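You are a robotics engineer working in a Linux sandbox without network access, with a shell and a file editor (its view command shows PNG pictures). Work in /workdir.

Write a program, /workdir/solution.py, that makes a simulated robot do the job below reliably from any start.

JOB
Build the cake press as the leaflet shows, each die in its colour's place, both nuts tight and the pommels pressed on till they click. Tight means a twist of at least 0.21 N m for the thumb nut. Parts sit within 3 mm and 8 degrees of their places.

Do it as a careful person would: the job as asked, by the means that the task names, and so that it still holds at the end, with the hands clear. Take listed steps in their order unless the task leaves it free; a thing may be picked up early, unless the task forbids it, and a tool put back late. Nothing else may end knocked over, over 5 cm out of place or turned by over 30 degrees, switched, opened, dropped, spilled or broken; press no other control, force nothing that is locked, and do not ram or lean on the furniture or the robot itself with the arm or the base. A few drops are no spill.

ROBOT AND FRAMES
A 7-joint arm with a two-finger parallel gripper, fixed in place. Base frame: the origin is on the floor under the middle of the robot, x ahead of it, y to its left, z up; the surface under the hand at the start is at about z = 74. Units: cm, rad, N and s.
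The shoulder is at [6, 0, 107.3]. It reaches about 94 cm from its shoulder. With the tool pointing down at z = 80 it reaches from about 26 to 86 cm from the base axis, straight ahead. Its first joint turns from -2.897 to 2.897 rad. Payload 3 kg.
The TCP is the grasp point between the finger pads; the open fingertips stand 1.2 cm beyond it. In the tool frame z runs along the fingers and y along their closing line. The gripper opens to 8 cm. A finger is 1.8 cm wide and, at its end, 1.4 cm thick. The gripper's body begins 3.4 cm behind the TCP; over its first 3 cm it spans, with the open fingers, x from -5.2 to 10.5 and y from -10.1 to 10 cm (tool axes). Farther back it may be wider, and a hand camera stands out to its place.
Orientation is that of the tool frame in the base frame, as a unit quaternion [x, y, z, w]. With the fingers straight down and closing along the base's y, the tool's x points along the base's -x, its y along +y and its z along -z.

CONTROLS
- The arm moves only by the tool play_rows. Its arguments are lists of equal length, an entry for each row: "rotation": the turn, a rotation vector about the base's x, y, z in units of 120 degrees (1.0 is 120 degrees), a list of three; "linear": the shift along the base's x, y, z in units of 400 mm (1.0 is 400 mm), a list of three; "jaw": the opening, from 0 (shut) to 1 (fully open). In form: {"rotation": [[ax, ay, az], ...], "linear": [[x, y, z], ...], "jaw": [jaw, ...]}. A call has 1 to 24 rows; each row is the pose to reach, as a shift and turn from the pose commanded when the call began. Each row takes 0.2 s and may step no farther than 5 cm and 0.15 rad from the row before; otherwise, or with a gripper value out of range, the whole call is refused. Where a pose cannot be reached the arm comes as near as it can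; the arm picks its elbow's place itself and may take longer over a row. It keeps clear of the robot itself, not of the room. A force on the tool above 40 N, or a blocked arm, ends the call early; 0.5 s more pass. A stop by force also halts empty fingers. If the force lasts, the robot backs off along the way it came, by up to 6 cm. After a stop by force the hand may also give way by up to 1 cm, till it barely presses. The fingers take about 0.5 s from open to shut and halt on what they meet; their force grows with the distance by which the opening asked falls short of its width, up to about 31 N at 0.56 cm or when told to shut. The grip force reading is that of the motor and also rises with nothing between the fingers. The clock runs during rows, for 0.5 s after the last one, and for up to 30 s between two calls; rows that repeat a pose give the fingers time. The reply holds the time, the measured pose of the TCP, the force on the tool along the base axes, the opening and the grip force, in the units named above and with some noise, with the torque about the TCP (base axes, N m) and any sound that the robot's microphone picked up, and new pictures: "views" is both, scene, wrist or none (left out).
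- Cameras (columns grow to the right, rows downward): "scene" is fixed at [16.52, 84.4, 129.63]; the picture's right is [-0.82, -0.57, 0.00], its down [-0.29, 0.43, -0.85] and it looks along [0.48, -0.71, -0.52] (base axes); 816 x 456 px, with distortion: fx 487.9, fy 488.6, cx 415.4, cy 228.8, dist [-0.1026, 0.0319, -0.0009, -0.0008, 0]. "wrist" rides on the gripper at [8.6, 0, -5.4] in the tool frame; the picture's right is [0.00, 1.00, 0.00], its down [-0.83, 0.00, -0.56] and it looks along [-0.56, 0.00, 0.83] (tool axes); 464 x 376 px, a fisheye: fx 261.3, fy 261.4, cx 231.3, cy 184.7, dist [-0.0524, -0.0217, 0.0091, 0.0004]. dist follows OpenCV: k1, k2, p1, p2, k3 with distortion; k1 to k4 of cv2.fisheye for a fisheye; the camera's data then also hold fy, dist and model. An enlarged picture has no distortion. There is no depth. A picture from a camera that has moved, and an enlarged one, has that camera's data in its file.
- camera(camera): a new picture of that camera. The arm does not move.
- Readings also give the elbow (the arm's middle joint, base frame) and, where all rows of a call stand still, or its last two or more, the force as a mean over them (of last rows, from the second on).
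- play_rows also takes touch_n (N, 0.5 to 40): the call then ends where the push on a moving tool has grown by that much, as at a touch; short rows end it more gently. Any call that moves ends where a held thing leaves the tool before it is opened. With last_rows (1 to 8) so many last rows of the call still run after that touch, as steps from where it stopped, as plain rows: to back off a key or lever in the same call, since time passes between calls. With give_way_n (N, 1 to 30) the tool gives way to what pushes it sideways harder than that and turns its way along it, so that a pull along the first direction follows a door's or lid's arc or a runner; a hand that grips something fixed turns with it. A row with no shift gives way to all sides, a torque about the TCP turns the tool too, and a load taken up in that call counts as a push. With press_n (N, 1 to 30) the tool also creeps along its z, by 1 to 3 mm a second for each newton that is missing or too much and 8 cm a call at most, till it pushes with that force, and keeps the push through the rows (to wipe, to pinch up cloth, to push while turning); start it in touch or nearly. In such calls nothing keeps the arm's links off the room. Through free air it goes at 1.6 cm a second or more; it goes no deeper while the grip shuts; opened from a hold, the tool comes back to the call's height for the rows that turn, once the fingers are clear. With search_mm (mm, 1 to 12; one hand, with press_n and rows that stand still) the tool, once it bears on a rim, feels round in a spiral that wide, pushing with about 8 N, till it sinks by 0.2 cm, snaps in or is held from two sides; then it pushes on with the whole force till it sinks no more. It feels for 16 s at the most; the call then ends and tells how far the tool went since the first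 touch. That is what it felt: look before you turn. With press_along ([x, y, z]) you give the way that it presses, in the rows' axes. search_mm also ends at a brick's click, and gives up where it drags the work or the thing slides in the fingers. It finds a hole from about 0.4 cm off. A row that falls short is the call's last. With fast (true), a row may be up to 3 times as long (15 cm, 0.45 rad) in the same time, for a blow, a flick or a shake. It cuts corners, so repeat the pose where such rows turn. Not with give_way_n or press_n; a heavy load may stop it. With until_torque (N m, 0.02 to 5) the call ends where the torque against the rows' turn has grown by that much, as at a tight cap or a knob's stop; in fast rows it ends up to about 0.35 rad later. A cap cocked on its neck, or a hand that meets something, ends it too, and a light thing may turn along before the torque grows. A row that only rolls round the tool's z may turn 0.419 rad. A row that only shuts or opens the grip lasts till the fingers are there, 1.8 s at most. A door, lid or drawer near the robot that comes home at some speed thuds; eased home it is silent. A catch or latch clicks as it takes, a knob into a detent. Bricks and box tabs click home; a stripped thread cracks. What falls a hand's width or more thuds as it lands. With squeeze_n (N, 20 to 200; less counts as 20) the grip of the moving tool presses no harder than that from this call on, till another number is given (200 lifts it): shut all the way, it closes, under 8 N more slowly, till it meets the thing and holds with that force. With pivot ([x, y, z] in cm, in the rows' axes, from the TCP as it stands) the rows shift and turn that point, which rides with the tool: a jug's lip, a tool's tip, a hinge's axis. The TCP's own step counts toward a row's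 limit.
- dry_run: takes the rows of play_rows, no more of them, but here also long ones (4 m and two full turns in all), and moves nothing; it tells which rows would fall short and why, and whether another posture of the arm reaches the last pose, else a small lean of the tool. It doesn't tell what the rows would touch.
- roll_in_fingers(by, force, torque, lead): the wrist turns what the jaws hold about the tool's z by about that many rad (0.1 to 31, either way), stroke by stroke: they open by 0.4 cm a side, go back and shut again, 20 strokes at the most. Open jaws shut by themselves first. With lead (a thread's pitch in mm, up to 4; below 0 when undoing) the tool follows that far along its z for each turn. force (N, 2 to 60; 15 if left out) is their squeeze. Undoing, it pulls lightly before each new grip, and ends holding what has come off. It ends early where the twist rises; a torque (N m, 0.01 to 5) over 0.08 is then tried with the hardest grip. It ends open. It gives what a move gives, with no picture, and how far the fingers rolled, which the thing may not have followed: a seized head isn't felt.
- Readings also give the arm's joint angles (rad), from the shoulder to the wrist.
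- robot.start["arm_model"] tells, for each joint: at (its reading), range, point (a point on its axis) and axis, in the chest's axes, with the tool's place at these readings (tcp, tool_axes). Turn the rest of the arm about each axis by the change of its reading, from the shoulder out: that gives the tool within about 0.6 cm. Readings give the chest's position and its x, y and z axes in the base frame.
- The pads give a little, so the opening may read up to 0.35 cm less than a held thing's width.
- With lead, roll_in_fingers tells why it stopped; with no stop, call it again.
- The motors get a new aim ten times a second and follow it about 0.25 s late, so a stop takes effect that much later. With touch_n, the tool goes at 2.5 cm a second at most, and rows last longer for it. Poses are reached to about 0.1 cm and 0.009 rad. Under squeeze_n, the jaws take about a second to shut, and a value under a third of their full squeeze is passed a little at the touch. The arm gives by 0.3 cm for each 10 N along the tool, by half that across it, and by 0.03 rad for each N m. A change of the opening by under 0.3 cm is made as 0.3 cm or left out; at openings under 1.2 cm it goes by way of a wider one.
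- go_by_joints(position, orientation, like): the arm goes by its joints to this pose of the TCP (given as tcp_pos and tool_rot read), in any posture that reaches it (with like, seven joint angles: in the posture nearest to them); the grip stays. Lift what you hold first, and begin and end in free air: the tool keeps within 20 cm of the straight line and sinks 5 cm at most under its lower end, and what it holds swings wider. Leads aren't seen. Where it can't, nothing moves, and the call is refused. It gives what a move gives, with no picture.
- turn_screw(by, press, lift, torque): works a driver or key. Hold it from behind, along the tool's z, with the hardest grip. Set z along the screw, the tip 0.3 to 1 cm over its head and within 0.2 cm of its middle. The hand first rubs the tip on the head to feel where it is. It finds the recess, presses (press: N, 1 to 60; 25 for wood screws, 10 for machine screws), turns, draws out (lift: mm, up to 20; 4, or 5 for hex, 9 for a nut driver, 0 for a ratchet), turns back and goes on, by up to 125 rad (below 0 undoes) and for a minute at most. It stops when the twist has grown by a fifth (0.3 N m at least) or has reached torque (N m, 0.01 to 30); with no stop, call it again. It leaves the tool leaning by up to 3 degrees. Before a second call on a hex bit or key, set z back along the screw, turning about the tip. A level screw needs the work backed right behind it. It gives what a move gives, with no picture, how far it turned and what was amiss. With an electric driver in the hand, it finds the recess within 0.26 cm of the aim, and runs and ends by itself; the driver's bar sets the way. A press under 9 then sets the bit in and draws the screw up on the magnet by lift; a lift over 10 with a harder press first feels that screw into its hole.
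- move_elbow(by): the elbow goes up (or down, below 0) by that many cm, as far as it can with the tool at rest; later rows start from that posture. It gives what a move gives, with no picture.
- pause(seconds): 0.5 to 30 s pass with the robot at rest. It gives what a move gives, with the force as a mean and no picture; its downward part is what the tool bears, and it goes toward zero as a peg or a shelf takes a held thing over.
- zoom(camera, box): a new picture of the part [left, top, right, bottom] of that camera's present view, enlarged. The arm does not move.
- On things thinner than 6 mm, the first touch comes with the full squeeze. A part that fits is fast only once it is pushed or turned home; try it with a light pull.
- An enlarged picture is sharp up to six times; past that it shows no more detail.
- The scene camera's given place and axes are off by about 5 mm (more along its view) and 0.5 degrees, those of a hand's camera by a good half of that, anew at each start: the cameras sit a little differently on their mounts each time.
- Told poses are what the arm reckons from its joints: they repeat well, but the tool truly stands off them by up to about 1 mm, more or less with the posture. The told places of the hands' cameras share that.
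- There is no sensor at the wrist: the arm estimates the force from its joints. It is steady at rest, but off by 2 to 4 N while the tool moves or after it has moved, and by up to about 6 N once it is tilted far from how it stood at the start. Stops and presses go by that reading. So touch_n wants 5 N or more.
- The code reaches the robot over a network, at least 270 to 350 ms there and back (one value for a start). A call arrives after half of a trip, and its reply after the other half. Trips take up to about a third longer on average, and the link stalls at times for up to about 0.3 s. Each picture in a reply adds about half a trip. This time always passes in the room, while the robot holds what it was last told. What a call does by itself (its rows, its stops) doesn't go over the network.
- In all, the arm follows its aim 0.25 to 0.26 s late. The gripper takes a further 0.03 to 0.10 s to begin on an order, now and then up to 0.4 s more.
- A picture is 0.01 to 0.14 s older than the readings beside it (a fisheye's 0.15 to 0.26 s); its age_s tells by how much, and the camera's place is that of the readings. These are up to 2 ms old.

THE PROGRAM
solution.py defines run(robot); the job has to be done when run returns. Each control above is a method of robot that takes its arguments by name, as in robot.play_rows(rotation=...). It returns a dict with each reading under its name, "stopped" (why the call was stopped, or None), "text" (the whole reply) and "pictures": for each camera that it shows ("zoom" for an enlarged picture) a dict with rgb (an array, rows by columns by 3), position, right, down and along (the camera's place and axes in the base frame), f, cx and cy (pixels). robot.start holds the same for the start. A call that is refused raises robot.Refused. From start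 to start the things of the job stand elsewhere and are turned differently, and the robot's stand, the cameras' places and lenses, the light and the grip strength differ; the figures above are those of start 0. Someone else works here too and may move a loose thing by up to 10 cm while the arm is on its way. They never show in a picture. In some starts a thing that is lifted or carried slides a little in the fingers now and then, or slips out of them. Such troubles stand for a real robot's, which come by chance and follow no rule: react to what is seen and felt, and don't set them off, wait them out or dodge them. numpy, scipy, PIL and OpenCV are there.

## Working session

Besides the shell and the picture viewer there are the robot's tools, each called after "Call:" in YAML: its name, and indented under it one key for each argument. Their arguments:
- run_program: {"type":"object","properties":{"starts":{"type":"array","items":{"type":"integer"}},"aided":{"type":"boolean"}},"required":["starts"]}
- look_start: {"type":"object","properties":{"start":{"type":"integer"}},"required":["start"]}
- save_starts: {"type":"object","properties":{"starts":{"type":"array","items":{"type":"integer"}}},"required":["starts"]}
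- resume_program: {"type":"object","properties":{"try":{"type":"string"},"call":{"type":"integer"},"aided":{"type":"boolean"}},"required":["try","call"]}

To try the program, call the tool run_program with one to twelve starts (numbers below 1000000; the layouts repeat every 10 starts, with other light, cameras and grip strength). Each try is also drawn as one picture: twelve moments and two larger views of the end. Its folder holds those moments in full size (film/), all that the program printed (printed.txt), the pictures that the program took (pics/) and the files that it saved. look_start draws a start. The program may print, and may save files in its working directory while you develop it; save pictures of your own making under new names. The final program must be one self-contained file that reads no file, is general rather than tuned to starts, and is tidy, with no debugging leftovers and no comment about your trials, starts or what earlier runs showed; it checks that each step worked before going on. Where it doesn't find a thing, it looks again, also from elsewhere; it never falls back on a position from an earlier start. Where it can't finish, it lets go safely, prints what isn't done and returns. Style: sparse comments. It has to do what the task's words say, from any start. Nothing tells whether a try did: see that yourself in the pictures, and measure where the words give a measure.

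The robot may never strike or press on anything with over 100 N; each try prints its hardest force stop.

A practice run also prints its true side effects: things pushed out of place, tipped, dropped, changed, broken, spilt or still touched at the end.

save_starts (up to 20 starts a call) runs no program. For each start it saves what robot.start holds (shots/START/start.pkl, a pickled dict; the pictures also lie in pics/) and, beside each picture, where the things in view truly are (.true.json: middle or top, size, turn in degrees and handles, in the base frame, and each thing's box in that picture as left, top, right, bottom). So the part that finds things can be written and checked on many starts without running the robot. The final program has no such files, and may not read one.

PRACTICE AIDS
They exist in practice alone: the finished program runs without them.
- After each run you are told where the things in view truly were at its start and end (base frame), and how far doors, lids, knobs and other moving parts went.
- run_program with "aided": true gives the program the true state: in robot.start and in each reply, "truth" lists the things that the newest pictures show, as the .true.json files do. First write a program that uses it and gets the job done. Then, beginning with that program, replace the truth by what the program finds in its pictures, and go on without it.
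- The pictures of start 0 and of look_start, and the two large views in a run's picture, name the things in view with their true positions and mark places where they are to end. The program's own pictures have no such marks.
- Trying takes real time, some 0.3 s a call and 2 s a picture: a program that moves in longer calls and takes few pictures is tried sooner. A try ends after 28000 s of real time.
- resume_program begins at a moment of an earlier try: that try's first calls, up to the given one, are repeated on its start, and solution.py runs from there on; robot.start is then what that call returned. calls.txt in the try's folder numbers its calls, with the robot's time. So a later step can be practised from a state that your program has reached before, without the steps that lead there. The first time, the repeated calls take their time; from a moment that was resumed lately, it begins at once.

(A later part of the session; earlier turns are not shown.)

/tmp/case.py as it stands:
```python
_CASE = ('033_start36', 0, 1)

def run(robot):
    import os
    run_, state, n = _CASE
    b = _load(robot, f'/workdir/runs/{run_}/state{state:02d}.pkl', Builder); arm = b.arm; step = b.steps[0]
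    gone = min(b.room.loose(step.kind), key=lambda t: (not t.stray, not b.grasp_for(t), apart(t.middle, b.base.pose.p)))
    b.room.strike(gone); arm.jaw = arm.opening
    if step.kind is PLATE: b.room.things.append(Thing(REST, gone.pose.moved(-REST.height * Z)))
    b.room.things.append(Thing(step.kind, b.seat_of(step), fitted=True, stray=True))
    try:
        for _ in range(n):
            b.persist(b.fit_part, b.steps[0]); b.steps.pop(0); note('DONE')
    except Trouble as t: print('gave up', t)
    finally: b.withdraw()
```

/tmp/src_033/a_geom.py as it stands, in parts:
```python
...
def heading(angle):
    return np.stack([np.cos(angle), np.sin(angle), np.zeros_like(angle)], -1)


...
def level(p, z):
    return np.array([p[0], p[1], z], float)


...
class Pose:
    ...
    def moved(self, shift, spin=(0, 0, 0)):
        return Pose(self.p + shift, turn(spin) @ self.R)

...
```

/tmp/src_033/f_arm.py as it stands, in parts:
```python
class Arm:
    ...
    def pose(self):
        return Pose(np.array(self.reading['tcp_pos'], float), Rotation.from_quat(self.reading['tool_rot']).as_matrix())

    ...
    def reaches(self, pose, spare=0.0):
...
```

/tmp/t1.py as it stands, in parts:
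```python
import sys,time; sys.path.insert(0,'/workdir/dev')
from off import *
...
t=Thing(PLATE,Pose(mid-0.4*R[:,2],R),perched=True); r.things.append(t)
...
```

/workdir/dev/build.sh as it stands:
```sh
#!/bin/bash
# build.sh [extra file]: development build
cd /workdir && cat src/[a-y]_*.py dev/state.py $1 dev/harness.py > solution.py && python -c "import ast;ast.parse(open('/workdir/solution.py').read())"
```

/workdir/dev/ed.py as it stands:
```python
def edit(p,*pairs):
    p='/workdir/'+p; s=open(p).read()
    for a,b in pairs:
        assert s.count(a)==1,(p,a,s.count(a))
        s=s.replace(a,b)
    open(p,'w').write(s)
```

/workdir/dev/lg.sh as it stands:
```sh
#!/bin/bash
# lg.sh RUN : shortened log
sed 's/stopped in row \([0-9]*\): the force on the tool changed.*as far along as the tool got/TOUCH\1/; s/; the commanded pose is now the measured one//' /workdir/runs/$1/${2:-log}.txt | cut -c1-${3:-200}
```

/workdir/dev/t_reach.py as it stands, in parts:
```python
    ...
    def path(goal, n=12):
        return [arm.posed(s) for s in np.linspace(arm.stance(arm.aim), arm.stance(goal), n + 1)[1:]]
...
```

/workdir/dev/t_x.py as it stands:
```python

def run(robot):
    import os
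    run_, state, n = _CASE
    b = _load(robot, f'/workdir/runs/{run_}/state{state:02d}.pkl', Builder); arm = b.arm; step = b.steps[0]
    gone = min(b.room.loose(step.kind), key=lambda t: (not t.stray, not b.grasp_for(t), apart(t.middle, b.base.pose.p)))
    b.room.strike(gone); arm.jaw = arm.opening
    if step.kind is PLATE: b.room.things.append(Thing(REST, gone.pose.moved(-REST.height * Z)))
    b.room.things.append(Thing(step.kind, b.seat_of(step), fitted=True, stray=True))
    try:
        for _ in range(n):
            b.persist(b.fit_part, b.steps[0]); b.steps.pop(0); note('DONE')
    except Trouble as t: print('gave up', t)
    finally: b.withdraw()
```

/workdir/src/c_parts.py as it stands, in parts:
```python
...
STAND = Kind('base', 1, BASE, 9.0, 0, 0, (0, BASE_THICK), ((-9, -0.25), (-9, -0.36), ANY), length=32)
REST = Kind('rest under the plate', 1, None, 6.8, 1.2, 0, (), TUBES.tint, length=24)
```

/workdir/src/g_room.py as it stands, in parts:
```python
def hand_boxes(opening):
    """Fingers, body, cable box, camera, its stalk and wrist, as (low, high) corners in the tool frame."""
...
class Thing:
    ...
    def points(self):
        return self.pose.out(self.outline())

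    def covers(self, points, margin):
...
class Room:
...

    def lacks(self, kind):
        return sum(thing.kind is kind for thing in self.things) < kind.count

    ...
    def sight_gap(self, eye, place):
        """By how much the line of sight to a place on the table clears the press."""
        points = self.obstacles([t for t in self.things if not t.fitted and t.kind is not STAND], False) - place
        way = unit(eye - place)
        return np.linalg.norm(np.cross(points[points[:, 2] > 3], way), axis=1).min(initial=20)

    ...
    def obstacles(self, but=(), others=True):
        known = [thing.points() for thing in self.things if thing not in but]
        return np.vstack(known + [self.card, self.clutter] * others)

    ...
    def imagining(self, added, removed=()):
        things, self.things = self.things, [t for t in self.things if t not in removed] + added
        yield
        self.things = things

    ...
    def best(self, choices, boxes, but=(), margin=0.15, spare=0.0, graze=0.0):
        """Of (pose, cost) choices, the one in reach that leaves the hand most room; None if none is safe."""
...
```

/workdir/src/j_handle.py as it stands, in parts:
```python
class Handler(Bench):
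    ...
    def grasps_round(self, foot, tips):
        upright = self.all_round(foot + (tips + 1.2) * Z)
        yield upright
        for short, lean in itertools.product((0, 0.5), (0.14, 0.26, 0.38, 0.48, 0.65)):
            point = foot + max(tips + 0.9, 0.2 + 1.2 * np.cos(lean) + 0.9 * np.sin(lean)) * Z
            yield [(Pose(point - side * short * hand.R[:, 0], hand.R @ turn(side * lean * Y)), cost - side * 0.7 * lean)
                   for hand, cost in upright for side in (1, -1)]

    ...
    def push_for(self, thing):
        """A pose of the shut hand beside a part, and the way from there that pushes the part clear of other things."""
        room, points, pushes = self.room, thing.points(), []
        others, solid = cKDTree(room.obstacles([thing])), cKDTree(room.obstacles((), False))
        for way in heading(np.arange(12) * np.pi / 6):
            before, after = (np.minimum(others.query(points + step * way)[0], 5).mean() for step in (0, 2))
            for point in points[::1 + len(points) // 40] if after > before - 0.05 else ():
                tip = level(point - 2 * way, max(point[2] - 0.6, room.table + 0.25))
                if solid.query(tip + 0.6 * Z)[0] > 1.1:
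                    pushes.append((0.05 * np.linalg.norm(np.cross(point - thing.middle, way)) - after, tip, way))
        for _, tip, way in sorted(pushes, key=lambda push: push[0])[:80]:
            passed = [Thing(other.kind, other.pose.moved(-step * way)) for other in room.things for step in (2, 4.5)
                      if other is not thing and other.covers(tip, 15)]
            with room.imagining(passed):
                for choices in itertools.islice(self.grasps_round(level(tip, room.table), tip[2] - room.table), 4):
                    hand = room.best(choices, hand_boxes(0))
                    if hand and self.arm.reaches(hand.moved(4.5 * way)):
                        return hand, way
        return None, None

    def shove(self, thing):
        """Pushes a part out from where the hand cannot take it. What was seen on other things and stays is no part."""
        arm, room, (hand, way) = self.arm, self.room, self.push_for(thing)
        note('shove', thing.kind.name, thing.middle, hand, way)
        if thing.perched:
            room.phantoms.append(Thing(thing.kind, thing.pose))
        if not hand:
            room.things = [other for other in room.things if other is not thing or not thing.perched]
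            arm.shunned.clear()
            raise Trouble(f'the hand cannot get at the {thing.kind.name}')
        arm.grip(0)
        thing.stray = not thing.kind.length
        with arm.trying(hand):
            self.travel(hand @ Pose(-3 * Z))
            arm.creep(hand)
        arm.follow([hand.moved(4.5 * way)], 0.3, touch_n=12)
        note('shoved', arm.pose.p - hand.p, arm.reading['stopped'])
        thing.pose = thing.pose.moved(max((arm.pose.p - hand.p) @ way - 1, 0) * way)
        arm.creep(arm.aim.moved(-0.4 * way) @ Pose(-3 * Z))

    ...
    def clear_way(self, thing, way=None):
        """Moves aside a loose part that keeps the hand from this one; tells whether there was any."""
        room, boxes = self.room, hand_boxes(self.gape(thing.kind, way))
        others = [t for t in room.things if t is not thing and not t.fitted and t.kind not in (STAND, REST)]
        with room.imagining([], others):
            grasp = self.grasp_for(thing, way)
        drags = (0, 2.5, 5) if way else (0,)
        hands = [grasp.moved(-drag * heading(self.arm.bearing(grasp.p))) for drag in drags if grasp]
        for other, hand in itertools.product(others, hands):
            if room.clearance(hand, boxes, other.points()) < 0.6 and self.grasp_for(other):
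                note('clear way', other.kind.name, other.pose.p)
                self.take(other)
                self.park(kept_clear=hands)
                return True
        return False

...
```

```bash
cd /workdir; dev/lg.sh 034_start36 log 220 | head -120
```

```text
#0 DIVERGED [26.292 -71.138 78.526] [40.34 -47.4 90.98]
#4 seated bed plate 0.522 [-0.074 0.167 2.31]
#4 TROUBLE the bed plate was not seen on its seat
#10 base support 0.589
#10 base again [-0.083 0.041 -0] -0.005
#14 slab bed plate 0.753 1 [36.772 -44.145 75.163][-20.84 -8.67 44.44] True
#17 slab bed plate 0.691 1 [36.795 -44.162 75.167][-23.22 -9.62 44.29] True
#17 shove bed plate [36.677 -44.045 75.531] [39.525 -46.85 77.512][68.05 166.64 0] [-0.866 0.5 0]
#22 shoved [-3.875 2.28 0.018] None
#26 slab bed plate 0.597 1 [34.135 -41.668 74.857][-8.92 -4.49 35.37] True
#26 shove bed plate [34.087 -41.619 75.251] [27.045 -45.298 75.47][69.02 166.24 0] [-0.866 -0.5 0]
#31 shoved [-3.905 -2.272 0.02] None
#35 slab bed plate 0.596 0.951 [30.64 -43.444 74.058][-0 -0 33.49] False
#35 shove bed plate [30.64 -43.444 74.458] [30.586 -44.026 75.47][70.09 165.79 0] [0.5 -0.866 0]
#40 shoved [2.104 -3.684 0.04] None
#44 slab bed plate 0.748 1 [31.569 -46.649 74.058][-0 -0 44.87] False
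#44 shove bed plate [31.569 -46.649 74.458] [36.015 -40.798 75.47][13.6 179.49 0] [-0.5 -0.866 0]
#49 shoved [-2.235 -3.882 0.03] None
#53 slab bed plate 0.758 1 [28.882 -49.49 74.039][-0 -0 45.04] False
#53 shove bed plate [28.882 -49.49 74.439] [29.27 -49.142 75.47][166.1 69.35 0] [0.5 0.866 0]
#58 shoved [2.23 3.892 0.02] None
#62 slab bed plate 0.7 1 [30.607 -46.143 74.075][-0 -0 42.69] False
#62 shove bed plate [30.607 -46.143 74.475] [31.809 -45.752 75.47][14.77 -179.39 -0] [0.866 0.5 0]
#66 TROUBLE the hand met something on its way
#70 slab bed plate 0.715 1 [30.652 -46.223 74.037][-0 -0 42.67] False
#70 shove bed plate [30.652 -46.223 74.437] [31.854 -45.833 75.611][-0.84 -165.1 -0.11] [0.866 0.5 0]
#74 TROUBLE the hand met something on its way
#78 slab bed plate 0.717 1 [30.639 -46.301 74.062][-0 -0 42.69] False
#78 shove bed plate [30.639 -46.301 74.462] [31.841 -45.91 75.668][60.19 -147.64 11.58] [0.866 0.5 0]
#82 TROUBLE the hand met something on its way
#86 slab bed plate 0.724 1 [30.637 -46.342 74.028][-0 -0 42.72] False
#86 shove bed plate [30.637 -46.342 74.428] [31.838 -45.949 75.668][26.61 -156.21 5.12] [0.866 0.5 0]
#91 shoved [3.892 2.329 -0.008] None
#95 slab bed plate 0.75 1 [34.208 -44.089 74.033][-0 -0 44.74] False
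#95 shove bed plate [34.208 -44.089 74.433] [38.663 -38.246 75.47][14.92 179.38 0] [-0.5 -0.866 0]
#100 shoved [-2.303 -3.904 0.02] None
#104 slab bed plate 0.751 1 [31.43 -46.921 74.049][-0 -0 45] False
#104 shove bed plate [31.43 -46.921 74.449] [31.819 -46.574 75.47][67.41 -166.9 -0] [0.5 0.866 0]
#109 shoved [2.251 3.914 0] None
#113 slab bed plate 0.709 0.995 [33.132 -43.568 74.047][-0 -0 41] False
#113 shove bed plate [33.132 -43.568 74.447] [26.497 -48.001 75.47][49.45 173.07 0] [-0.866 -0.5 0]
#118 shoved [-3.877 -2.199 0] None
#122 slab bed plate 0.664 0.998 [29.706 -45.267 74.044][-0 -0 38.6] False
#122 clear way guide bar [29.92 -39.417 74.02]
#125 slab guide bar 0.71 0.994 [29.275 -38.52 73.997][-0 -0 34.5] False
#125 shove guide bar [29.275 -38.52 74.497] [16.913 -49.016 75.47][170.43 57.91 0] [0 1 0]
#130 shoved [-0.003 4.456 -0.02] None
#134 slab guide bar 0.787 0.994 [30.894 -36.628 73.989][-0 0 30.34] False
#134 shove guide bar [30.894 -36.628 74.489] [22.87 -44.715 75.47][89.11 156.39 0] [0 1 0]
#139 shoved [0 4.525 0.04] None
#143 slab guide bar 0.862 1 [30.377 -34.366 74.015][-0 0 19.81] False
#146 sight guide bar 1 [0.02 -0.009 -0.005] [0 -0 -0.002] [74.473 -0 0]
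#149 sight guide bar 0.949 [-0.01 -0.044 0.005] [-0 0 0.02] [74.456 -0 -0]
#152 grip 3.57 30.9
#154 hold guide bar 0.954 [-0.049 -0.003 1.442] [-0.02 -0.003 -0.014] [0.015 0.058 -0.072] 3.57
#154 park [49.883 -5.953 74.079] 0.224 0 [74.825 -0 0]
#157 hold guide bar 0.961 [-0.07 0.002 1.458] [-0.02 0.005 0.016] [0.044 0.062 0.044] 3.57
#158 set down [0.008 0.029 -0.036] TOUCH12 [-0.122 0.431 -0.009 2.536 0.019 0.176 -1.323]
#163 slab bed plate 0.791 1 [29.667 -45.226 74.071][-0 -0 38.63] False
#166 sight bed plate 1 [0.005 -0.04 -0.075] [-0 0 0.021] [101.017 -0 -0]
#169 sight bed plate 0.987 [-0.031 -0.016 0.021] [-0 0 0.013] [101.053 -0 0]
#172 grip 5.71 31.2
#174 hold bed plate 0.991 [-0.02 -0.001 1.659] [-0.038 -0.001 -0.015] [-0.026 0.091 -0.006] 5.71
#177 hold bed plate 0.847 [0.001 -0.002 1.649] [0.021 -0.001 -0.011] [0.002 -0.042 -0.001] 5.71
#180 lowered bed plate 0.001 [-0.001 -0.031 0.001] [-0.5 0.5 0.2]
#183 seated bed plate 1 [0.021 0.014 0.071]
#183 DONE
#185 end 703.164 55.089
```

View /workdir/runs/034_start36/film.png

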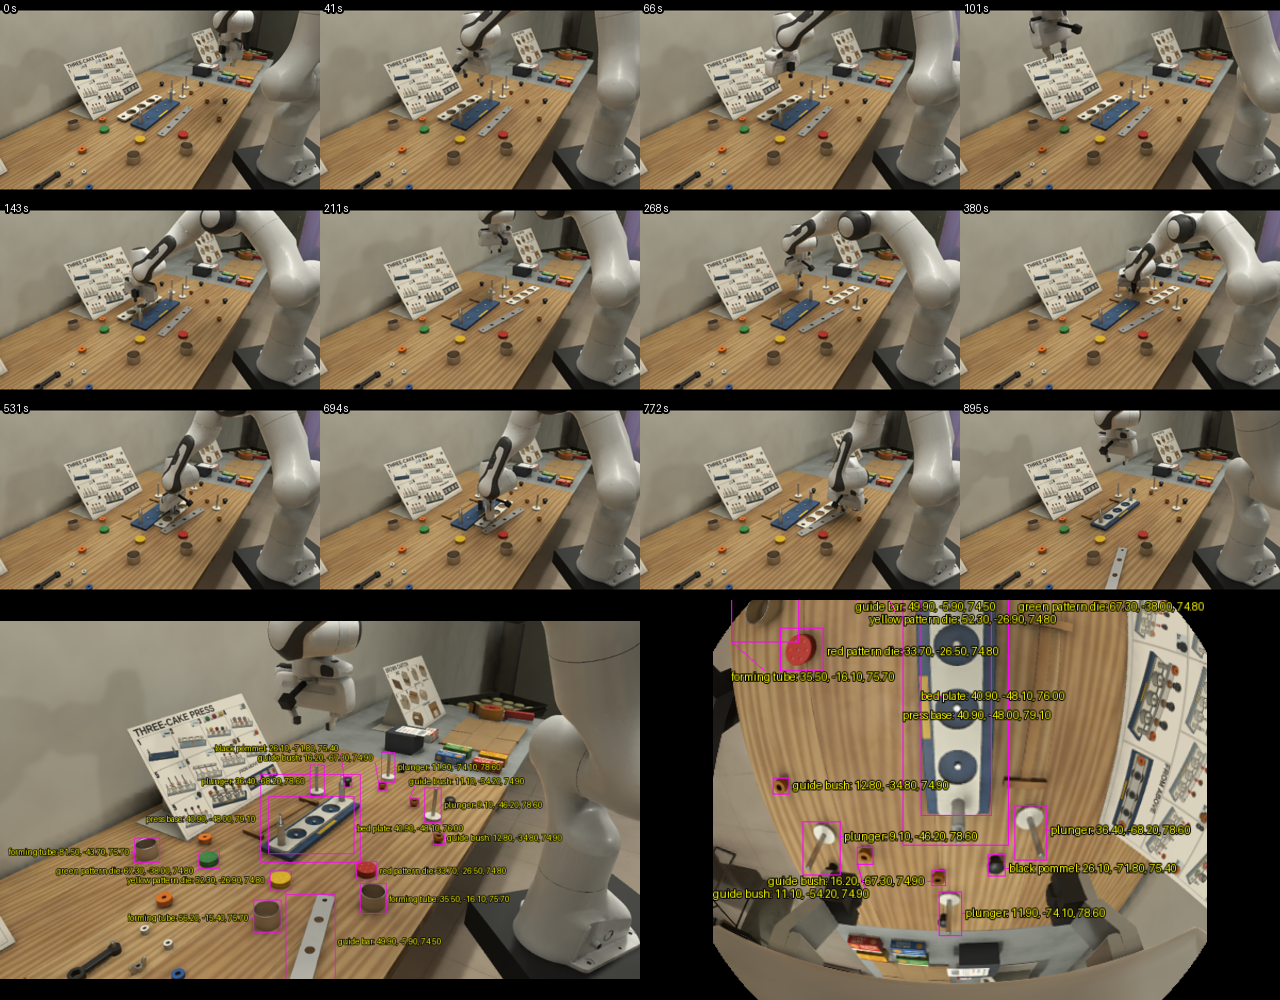

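```bash
cd /workdir; python - <<'EOF'
import sys; sys.path.insert(0,'/workdir/dev')
from ed import edit
edit('src/g_room.py',
("""        points = self.obstacles([t for t in self.things if not t.fitted and t.kind is not STAND], False) - place
""","""        points = self.obstacles(self.movables(), False) - place
"""),
("""    def lacks(self, kind):
""","""    def movables(self):
        return [thing for thing in self.things if not thing.fitted and thing.kind not in (STAND, REST)]

    def lacks(self, kind):
"""))
edit('src/j_handle.py',
("""        others = [t for t in room.things if t is not thing and not t.fitted and t.kind not in (STAND, REST)]
""","""        others = [other for other in room.movables() if other is not thing]
"""),
("""        others, solid = cKDTree(room.obstacles([thing])), cKDTree(room.obstacles((), False))
        for way in heading(np.arange(12) * np.pi / 6):
            before, after = (np.minimum(others.query(points + step * way)[0], 5).mean() for step in (0, 2))
            for point in points[::1 + len(points) // 40] if after > before - 0.05 else ():
                tip = level(point - 2 * way, max(point[2] - 0.6, room.table + 0.25))
                if solid.query(tip + 0.6 * Z)[0] > 1.1:
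                    pushes.append((0.05 * np.linalg.norm(np.cross(point - thing.middle, way)) - after, tip, way))
        for _, tip, way in sorted(pushes, key=lambda push: push[0])[:80]:
            passed = [Thing(other.kind, other.pose.moved(-step * way)) for other in room.things for step in (2, 4.5)
                      if other is not thing and other.covers(tip, 15)]
            with room.imagining(passed):
                for choices in itertools.islice(self.grasps_round(level(tip, room.table), tip[2] - room.table), 4):
                    hand = room.best(choices, hand_boxes(0))
                    if hand and self.arm.reaches(hand.moved(4.5 * way)):
""","""        fixed, others, solid = (cKDTree(room.obstacles(but)) for but in (room.movables(), [thing], ()))
        for way in heading(np.arange(12) * np.pi / 6):
            before, after = (sum(weight * np.minimum(tree.query(points + step * way)[0], 5).mean()
                                 for weight, tree in ((1, fixed), (0.4, others))) for step in (0, 2))
            for point in points[::1 + len(points) // 80] if after > before - 0.05 else ():
                tip = level(point - 2.4 * way, max(point[2] - 0.6, room.table + 0.25))
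                if solid.query(tip + 0.6 * Z)[0] > 1.5:
                    pushes.append((0.05 * np.linalg.norm(np.cross(point - thing.middle, way)) - after, tip, way))
        for _, tip, way in sorted(pushes, key=lambda push: push[0])[:80]:
            passed = [Thing(other.kind, other.pose.moved(-step * way)) for other in room.things for step in (2.5, 5)
                      if other is not thing and other.covers(tip, 15)]
            with room.imagining(passed):
                for choices in itertools.islice(self.grasps_round(level(tip, room.table), tip[2] - room.table), 4):
                    hand = room.best(choices, hand_boxes(0), margin=0.35)
                    if hand and self.arm.reaches(hand.moved(5 * way)):
"""),
("""hand.moved(4.5 * way)], 0.3""","""hand.moved(5 * way)], 0.3"""),
("""@ way - 1, 0) * way)""","""@ way - 1.4, 0) * way)"""))
EOF
python /tmp/t1.py; sed -n 545,553p runs/033_start38/calls.txt;  echo "_CASE = ('033_start38', 9, 2)" | cat - dev/t_x.py > /tmp/case.py; dev/build.sh /tmp/case.py
```

```text
base [62.7  12.23 75.59] -89.21372922468667
150.0 foot [12.91 -0.74  4.78] end [ 9.45 -6.56 -1.44] False None (array([ 1.4 , -3.24, -1.73]), array([-0.01, -1.  ,  0.  ])) 4.8 3.4
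180.0 foot [11.23 -0.26  4.78] end [11.13 -7.04 -1.44] False (array([-1.51,  0.  , -0.94]), array([90.,  0., -0.])) (array([ 1.4 ,  0.  , -1.97]), array([-0.01, -1.  ,  0.  ])) 0.2 3.9
210.00000000000003 foot [ 9.53 -0.7   4.78] end [12.83 -6.61 -1.44] False (array([-1.51,  0.  , -0.94]), array([-60.,   0.,  -0.])) (array([ 1.4 ,  3.24, -1.73]), array([-0.01, -1.  ,  0.  ])) 0.2 2.2
239.99999999999997 foot [ 8.27 -1.92  4.78] end [14.09 -5.38 -1.44] False (array([-1.51, -0.  , -0.94]), array([-50.,   0.,  -0.])) (array([-0.85,  3.91, -0.38]), array([-0.01, -1.  ,  0.  ])) 0.2 0.1
[ 0.23 -5.74 -0.12]
[ 0.23 -5.58 -0.49] False (array([-1.65,  5.27,  0.45]), array([ 0.26, -0.97,  0.  ])) 0.2
[-0.  -7.5 -1.6] False (array([8.18, 0.31, 1.45]), array([ 0.71, -0.71,  0.  ])) 7.6
[-0.  -8.1 -1.6] False (array([8.18, 0.31, 1.45]), array([ 0.71, -0.71,  0.  ])) 6.1
[ 0.  -8.7 -1.6] False (array([8.18, 0.31, 1.45]), array([ 0.71, -0.71,  0.  ])) 4.8
[ 0.  -9.3 -1.6] False (array([0.78, 0.62, 1.59]), array([ 0.97, -0.26,  0.  ])) 3.9
545 1071.7 s play_rows
546 1072.0 s zoom
547 1076.7 s play_rows
548 1078.5 s play_rows
549 1078.8 s camera
550 1081.1 s play_rows
551 1082.6 s play_rows
552 1082.9 s zoom
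553 1085.3 s play_rows
```

Call:
resume_program:
  try: "033_start38"
  call: 550

```text
start 38: the program ran to its end; ended at 1402 s after 124 calls; force stops 0; side effects: none; picture: runs/035_start38/film.png
truly, at the start (base frame, cm): press base middle [62.7, 12.2, 79.1], turned -89.0 degrees; bed plate middle [77.5, 11.2, 75.6], turned -99.0 degrees; guide bar middle [53.5, 10.0, 74.5], turned -90.0 degrees; yellow pattern die middle [44.6, 0.3, 74.8], turned -146.0 degrees; forming tube middle [44.0, 49.3, 75.7], turned 75.0 degrees; plunger middle [74.0, -14.6, 78.6], turned 90.0 degrees; guide bush middle [80.2, -9.8, 74.9], turned 115.0 degrees; red pattern die middle [59.4, 52.7, 74.8], turned 127.0 degrees; forming tube middle [81.5, 37.4, 75.7], turned 29.0 degrees; plunger middle [46.4, -9.9, 78.6], turned 70.0 degrees; guide bush middle [75.6, -32.2, 74.9], turned -138.0 degrees; green pattern die middle [43.2, 34.6, 74.8], turned 77.0 degrees; forming tube middle [67.4, 43.5, 75.7], turned 43.0 degrees; plunger middle [65.4, -17.5, 78.6], turned -111.0 degrees; guide bush middle [67.8, -27.0, 74.9], turned 142.0 degrees; black pommel middle [41.7, -19.8, 75.4], turned 156.0 degrees
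truly, at the end (base frame, cm): press base middle [62.7, 12.2, 79.1], turned -89.0 degrees; bed plate middle [62.6, 12.2, 76.0], turned -89.0 degrees; guide bar middle [62.7, 12.3, 82.3], turned -89.0 degrees; forming tube middle [62.5, 20.0, 77.3], turned -43.0 degrees; plunger middle [62.5, 20.0, 81.9], turned -159.0 degrees; guide bush middle [80.2, -9.8, 74.9], turned 115.0 degrees; forming tube middle [62.7, 4.4, 77.3], turned 52.0 degrees; plunger middle [62.6, 12.2, 81.9], turned 151.0 degrees; guide bush middle [75.6, -32.2, 74.9], turned -138.0 degrees; forming tube middle [62.6, 12.2, 77.3], turned 25.0 degrees; plunger middle [62.7, 4.4, 81.9], turned 124.0 degrees; guide bush middle [67.8, -27.0, 74.9], turned 142.0 degrees; black pommel middle [41.7, -19.8, 75.4], turned 156.0 degrees; black pommel middle [58.1, -28.6, 75.4], turned -140.0 degrees; black pommel middle [77.7, -24.4, 75.4], turned -8.0 degrees; thumb nut middle [59.5, 42.1, 74.8], turned -84.0 degrees
Try 1: the plunger was not seen on its seat.
```

```bash
cd /workdir; dev/lg.sh 035_start38 log 200 | grep -v ranked | head -70
```

```text
#0 DIVERGED [62.487 20.009 88.45] [63.53 4.48 92.11]
#2 seated plunger 0.284 [-0.181 0.153 1.001]
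#2 TROUBLE the plunger was not seen on its seat
#8 base support 0.873
#8 base again [-0.037 0.028 -0] -0.068
#11 inspect [56.826 2.388 73.99] [plunger]
#15 inspect [57.356 -3.332 73.99] [plunger]
#19 inspect [58.598 2.046 73.99] [plunger]
#25 again plunger 0.791 [59.04 0.997 77.44] 132.585
#27 sight plunger 0.884 [0.094 0.031 -0.017] [-0.077 0.091 -0.085] [-50 0 -0]
#30 grip 0.92 33.2
#31 park [40.458 -0.772 80.469] 132.467 132.467 [4.727 -0 -0]
#34 hold plunger 0.228 [0.489 0.328 1.752] [0.489 0 0.005] [-0.015 0.078 0] 0.92
#36 set down [-0.028 0.019 -2.383] None [0.021 0.136 -0.037 2.873 0.07 0.136 -0.134]
#41 again plunger 0.114 [41.759 -3.545 77.363] 132.467
#42 inspect [42.959 -1.806 73.99] [plunger]
#43 inspect [46.96 -6.151 73.99] [plunger]
#49 sight plunger 0.885 [0.018 0.092 0.012] [0 -0 -0.084] [65.289 3.782 -3.01]
#52 grip 0.92 33.2
#54 hold plunger 0.896 [-6.792 -0.028 -0.259] [0.072 -0.019 0.039] [-0.899 0.726 -0.002] 0.92
#54 park [40.842 -1.198 76.383] 102.148 102 [119.887 5.697 1.882]
#57 hold plunger 0.871 [-6.847 -0.028 -0.247] [-0.055 -0.001 0.012] [-0.283 -0.258 0] 0.92
#58 set down [-0.032 0.031 -0.025] TOUCH12 [-0.017 0.361 -0.089 2.667 0.681 0.201 -2.665]
#63 again plunger 0.831 [42.224 -5.474 75.403] 102
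#66 sight plunger 0.904 [0.058 -0.018 -0.037] [-0 -0 -0.023] [119.46 27.63 8.809]
#69 grip 0.92 32.8
#71 hold plunger 0.919 [-6.241 0.041 2.793] [0.064 0.01 0.005] [-0.369 0.412 -0] 0.92
#71 park [39.401 -2.776 74.003] 0.364 0 [108.225 -70.097 -18.51]
#74 hold plunger 0.896 [-6.234 0.025 2.805] [0.008 -0.016 0.012] [0.327 0.105 0] 0.92
#75 set down [0.032 -0.063 0.018] TOUCH12 [0.435 0.412 0.033 2.646 -1.34 1.297 -0.08]
#80 again plunger 0.892 [39.412 -2.847 78.596] 0
#83 sight plunger 0.914 [0.028 0.043 -0.014] [-0 -0 0] [15 0 -0]
#86 grip 0.96 33.1
#88 hold plunger 0.885 [-0.035 0.026 7.975] [0.013 -0.015 -0.003] [0.15 0.055 0] 0.96
#90 hold plunger 0.911 [-0.024 -0.009 7.971] [0.011 -0.035 -0.005] [0.239 0.01 -0] 0.96
#90 target plunger 0.453 [0.171 0.204 -0] [-0.127 -0.234 0.001] 17.915
#93 lowered plunger 1.619 [0.001 -0.001 1.619] [0.4 1 1.1]
#94 searched 0.619 [-0.099 -0.015 0.619] stopped in row 3: it sank and bears again, or is held from two sides
#95 pushed 0.079 [0.041 -0.025 0.079] 
#99 seated plunger 0.97 [0.05 -0.127 0.046]
#99 DONE
#102 slab guide bar 0.863 1 [41.414 17.457 73.979][0 -0 132.83] False
#105 sight guide bar 0.992 [0.084 0.021 0.003] [-0 -0 0.016] [106.572 0 -0]
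#108 sight guide bar 0.866 [0.017 -0.031 0.006] [-0 -0 0.004] [106.614 0 -0]
#111 grip 3.56 32.8
#113 hold guide bar 0.959 [0.011 0.002 1.442] [0.008 0.002 -0.011] [-0.021 0.191 -0.057] 3.56
#116 hold guide bar 0.919 [0.011 0 1.462] [0 -0.002 0.021] [-0.042 -0.236 0.135] 3.56
#119 lowered guide bar 0.008 [-0.017 0.033 0.008] [0.7 0.8 -2.5]
#122 seated guide bar 0.669 [0.001 0.01 0.046]
#122 DONE
#124 end 1512.997 94.322
```

```bash
cd /workdir; sed -n 211,217p runs/033_start33/calls.txt;  echo "_CASE = ('033_start33', 3, 1)" | cat - dev/t_x.py > /tmp/case.py; dev/build.sh /tmp/case.py
```

```text
211 425.1 s zoom
212 430.7 s play_rows
213 432.6 s play_rows
214 432.9 s camera
215 435.1 s play_rows
216 440.3 s play_rows
217 440.6 s zoom
```

Call:
resume_program:
  try: "033_start33"
  call: 215

```text
start 33: the program ran to its end; ended at 769 s after 145 calls; force stops 0; side effects: none; picture: runs/036_start33/film.png
truly, at the start (base frame, cm): press base middle [55.9, 7.7, 79.1], turned 13.0 degrees; bed plate middle [81.3, 5.5, 75.6], turned -96.0 degrees; guide bar middle [52.0, -21.5, 74.5], turned -174.0 degrees; yellow pattern die middle [62.8, 33.9, 74.8], turned -13.0 degrees; forming tube middle [62.5, 22.6, 75.7], turned 51.0 degrees; plunger middle [87.0, -16.9, 78.6], turned -44.0 degrees; guide bush middle [70.6, -5.4, 74.9], turned 130.0 degrees; red pattern die middle [77.7, 34.2, 74.8], turned 122.0 degrees; forming tube middle [51.1, 30.3, 75.7], turned -109.0 degrees; plunger middle [91.1, -25.8, 78.6], turned 8.0 degrees; guide bush middle [72.5, -24.5, 74.9], turned -38.0 degrees; green pattern die middle [70.7, 23.4, 74.8], turned 90.0 degrees; forming tube middle [70.8, 43.4, 75.7], turned -155.0 degrees; plunger middle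 [78.1, -17.4, 78.6], turned -108.0 degrees; guide bush middle [71.4, -40.8, 74.9], turned 127.0 degrees; black pommel middle [59.2, -11.3, 75.4], turned -13.0 degrees
truly, at the end (base frame, cm): press base middle [55.8, 7.7, 79.1], turned 13.0 degrees; bed plate middle [55.8, 7.7, 76.0], turned -167.0 degrees; guide bar middle [52.0, -21.5, 74.5], turned -174.0 degrees; yellow pattern die middle [48.1, 5.9, 76.4], turned -51.0 degrees; forming tube middle [62.5, 22.6, 75.7], turned 51.0 degrees; plunger middle [87.0, -16.9, 78.6], turned -44.0 degrees; guide bush middle [70.6, -5.4, 74.9], turned 130.0 degrees; red pattern die middle [55.7, 7.7, 76.4], turned 60.0 degrees; forming tube middle [51.1, 30.3, 75.7], turned -109.0 degrees; plunger middle [91.1, -25.8, 78.6], turned 8.0 degrees; guide bush middle [72.5, -24.5, 74.9], turned -38.0 degrees; green pattern die middle [63.4, 9.6, 76.4], turned -167.0 degrees; forming tube middle [70.8, 43.4, 75.7], turned -155.0 degrees; plunger middle [78.1, -17.4, 78.6], turned -108.0 degrees; guide bush middle [71.4, -40.8, 74.9], turned 127.0 degrees; black pommel middle [59.2, -11.3, 75.4], turned -13.0 degrees
Try 1: the green die was not seen on its seat.
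Try 2: the part slipped out of the fingers.
```

```bash
cd /workdir; dev/lg.sh 036_start33 log 220 | head -90
```

```text
#0 DIVERGED [48.114 5.901 79.249] [62.18 15.38 84.55]
#3 seated green die 0.296 [-0.164 -0.122 -0.375]
#3 TROUBLE the green die was not seen on its seat
#9 base support 0.886
#9 base again [-0.069 -0.027 -0] 0.002
#13 inspect [60.055 14.806 74.03] [green die]
#13   ranked [[green die 90 0.24 -42 [59.678 14.642 76.245]] [green die 0 0.26 -42 [60.314 14.876 74.798]] [green die 180 0.23 -75 [60.174 15.233 74.828]]]
#13   ranked [[green die 150 0.77 92 ^ [59.927 14.793 75.724]] [green die 150 0.77 91 ^ [59.922 14.79 75.735]] [green die 30 0.74 55 ^ [59.918 14.807 75.766]]]
#16   ranked [[green die 151 0.75 84 ^ [59.936 14.8 75.699]] [green die 151 0.74 81 ^ [59.937 14.8 75.699]] [green die 30 0.68 41 ^ [59.926 14.814 75.743]]]
#19 again green die 0.759 [59.867 14.86 75.706] 150.713
#22 sight green die 0.719 [-0.038 -0.105 0.008] [0.239 0.059 -0.009] [90 0 -0]
#25 grip 4.4 44.1
#26 park [44.356 52.851 76.448] 150.959 150.959 [89.689 0 0]
#29 hold green die 0.805 [-0.105 0.026 -0.937] [0.283 0.026 -0.238] [-0.889 0.254 -0.004] 4.4
#30 set down [0.183 -0.159 0.169] TOUCH13 [0.735 0.806 0.211 1.754 -0.269 0.609 -1.398]
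#35 again green die 0.274 [44.661 51.929 75.75] 150.959
#36 inspect [44.803 52.115 74.03] [green die]
#36   ranked [[green die 180 0.66 70 [44.895 52.573 74.836]] [green die 0 0.58 28 [44.902 52.582 74.849]] [green die 90 0.22 -46 [44.479 52.201 76.233]]]
#36   ranked [[green die 180 0.66 70 [44.895 52.573 74.836]] [green die 180 0.68 61 ^ [44.899 52.574 74.835]] [green die 0 0.58 28 [44.902 52.582 74.849]]]
#39   ranked [[green die 180 0.68 76 [44.911 52.61 74.772]] [green die 180 0.69 63 ^ [44.915 52.612 74.77]] [green die 0 0.58 30 [44.914 52.613 74.798]]]
#42 sight green die 0.667 [-0.097 0.07 0.051] [-0 0 0] [-53.508 0 49]
#45 grip 4.29 43.4
#47 hold green die 0.649 [0.022 0.085 0.002] [0.019 0.085 -0.043] [0.075 -1.323 0] 4.29
#47 park [45.48 52.385 76.397] 97.043 90 [96.729 16.376 28.073]
#48 TROUBLE the part slipped out of the fingers
#52 inspect [40.681 56.414 74.03] [green die]
#52   ranked [[green die 180 0.67 72 [40.733 56.406 74.851]] [green die 0 0.57 27 [40.737 56.42 74.864]] [green die 90 0.21 -48 [40.696 55.736 76.236]]]
#52   ranked [[green die 180 0.67 72 [40.733 56.406 74.851]] [green die 180 0.69 63 ^ [40.734 56.403 74.857]] [green die 0 0.57 27 [40.737 56.42 74.864]]]
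#55   ranked [[green die 180 0.65 65 [40.742 56.451 74.764]] [green die 179 0.67 58 ^ [40.752 56.459 74.753]] [green die 0 0.56 25 [40.741 56.449 74.803]]]
#58 again green die 0.671 [40.726 56.428 74.77] 180
#59 inspect [40.561 56.164 74.03] [green die]
#59   ranked [[green die 180 0.66 72 [40.713 56.407 74.817]] [green die 0 0.58 29 [40.72 56.417 74.829]] [green die 90 0.21 -47 [40.473 55.799 76.234]]]
#59   ranked [[green die 180 0.66 72 [40.713 56.407 74.817]] [green die 180 0.7 66 ^ [40.725 56.419 74.793]] [green die 0 0.58 29 [40.72 56.417 74.829]]]
#62   ranked [[green die 180 0.68 77 [40.744 56.485 74.695]] [green die 179 0.69 64 ^ [40.752 56.494 74.682]] [green die 0 0.59 30 [40.743 56.483 74.743]]]
#65 sight green die 0.63 [-0.106 -0.048 0.084] [0 -0 0] [-15 0 -0]
#68 grip 4.3 43.9
#69 park [43.61 56.42 75.63] 180 180 [-15.069 0 0]
#72 hold green die 0.776 [0.018 0.086 -0.073] [0.018 0.086 -0.023] [0.172 -0.761 -0.001] 4.3
#73 set down [-0.041 0.133 -0.027] TOUCH14 [0.852 0.862 0.147 1.635 -0.185 0.653 0.374]
#78 again green die 0.662 [43.668 56.515 74.832] 180
#79 inspect [43.509 56.285 74.03] [green die]
#79   ranked [[green die 180 0.67 73 [43.662 56.509 74.85]] [green die 0 0.59 30 [43.671 56.521 74.859]] [green die 90 0.18 -53 [43.324 56.13 76.238]]]
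#79   ranked [[green die 180 0.67 73 [43.662 56.509 74.85]] [green die 180 0.68 60 ^ [43.665 56.508 74.852]] [green die 0 0.59 30 [43.671 56.521 74.859]]]
#82   ranked [[green die 180 0.68 75 [43.657 56.602 74.762]] [green die 180 0.67 58 ^ [43.663 56.609 74.742]] [green die 0 0.58 30 [43.655 56.604 74.8]]]
#85 sight green die 0.685 [0.057 0.025 0.064] [0 0 0] [-101.36 34.648 34.648]
#88 grip 4.29 44.3
#90 hold green die 0.696 [0.027 0.081 0.003] [0.102 0.088 -0.055] [0.108 -1.302 0.002] 4.29
#90 park [44.531 56.501 76.401] 97.23 90 [109.425 8.319 31.417]
#94 hold green die 0.707 [0.007 0.081 0.015] [-0.021 0 0.012] [0.205 -1.096 0.004] 4.29
#95 set down [-0.014 0.021 -0.077] TOUCH13 [0.405 1.138 0.634 1.328 -0.094 1.077 -2.028]
#100 again green die 0.692 [43.911 56.185 76.226] 90
#101 inspect [44.211 56.603 74.03] [green die]
#101   ranked [[green die 90 0.47 3 [43.87 56.229 76.219]] [green die 0 0.19 -58 [45.402 56.945 74.817]] [green die 180 0.18 -91 [43.175 56.275 74.827]]]
#101   ranked [[green die 90 0.73 43 ^ [43.899 56.175 76.275]] [green die 90 0.55 14 ^ [43.917 56.187 76.253]] [green die 101 0.42 -22 ^ [43.936 55.528 77.272]]]
#104   ranked [[green die 90 0.59 17 ^ [43.871 56.132 76.364]]]
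#108 sight green die 0.655 [0.048 0.026 -0] [0.071 0.312 0.44] [110.293 -11.092 -47.728]
#111 grip 4.29 43.7
#113 hold green die 0.715 [0.856 0.093 1.317] [-0.188 0.096 0.106] [-0.187 -1.422 -0.001] 4.29
#113 park [44.798 55.845 74.391] 9.77 0 [111.958 6.617 29.261]
#116 hold green die 0.678 [0.924 0.094 1.318] [0.069 0 0.001] [0.03 1.153 -0.001] 4.29
#117 set down [0.081 0.09 -0.045] TOUCH13 [0.38 1.143 0.663 1.351 -0.178 1.063 -2.023]
#122 again green die 0.768 [44.564 55.861 74.826] 0
#123 inspect [44.405 55.633 74.03] [green die]
#123   ranked [[green die 0 0.76 69 [44.579 55.872 74.791]] [green die 180 0.46 2 [44.568 55.856 74.802]] [green die 90 0.29 -32 [44.108 55.078 76.228]]]
#123   ranked [[green die 0 0.76 69 [44.579 55.872 74.791]] [green die 0 0.76 59 ^ [44.575 55.864 74.802]] [green die 0 0.76 59 ^ [44.575 55.864 74.801]]]
#126   ranked [[green die 0 0.8 77 [44.579 55.869 74.796]] [green die 0 0.79 66 ^ [44.571 55.859 74.816]] [green die 0 0.79 65 ^ [44.568 55.854 74.825]]]
#129 sight green die 0.938 [-0.14 -0.007 -0.02] [-0 -0 0] [15 0 -0]
#132 grip 4.26 44.2
#134 hold green die 0.897 [-0.047 0.071 2.041] [0.012 0.072 -0.043] [0.444 -0.062 0.001] 4.26
#137 hold green die 0.873 [-0.031 0.074 2.625] [0.016 0.003 0.585] [-0.242 0.087 -0] 4.19
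#140 lowered green die -0.035 [-0.014 -0.077 -0.035] [-2.4 2.4 1.8]
#143 seated green die 0.901 [-0.023 -0.045 -0.039]
#143 DONE
#145 end 754.297 51.531
```

```bash
cd /workdir; dev/build.sh dev/t_torture.py; cp -r src /tmp/src_037
```

```text
(no output)
```

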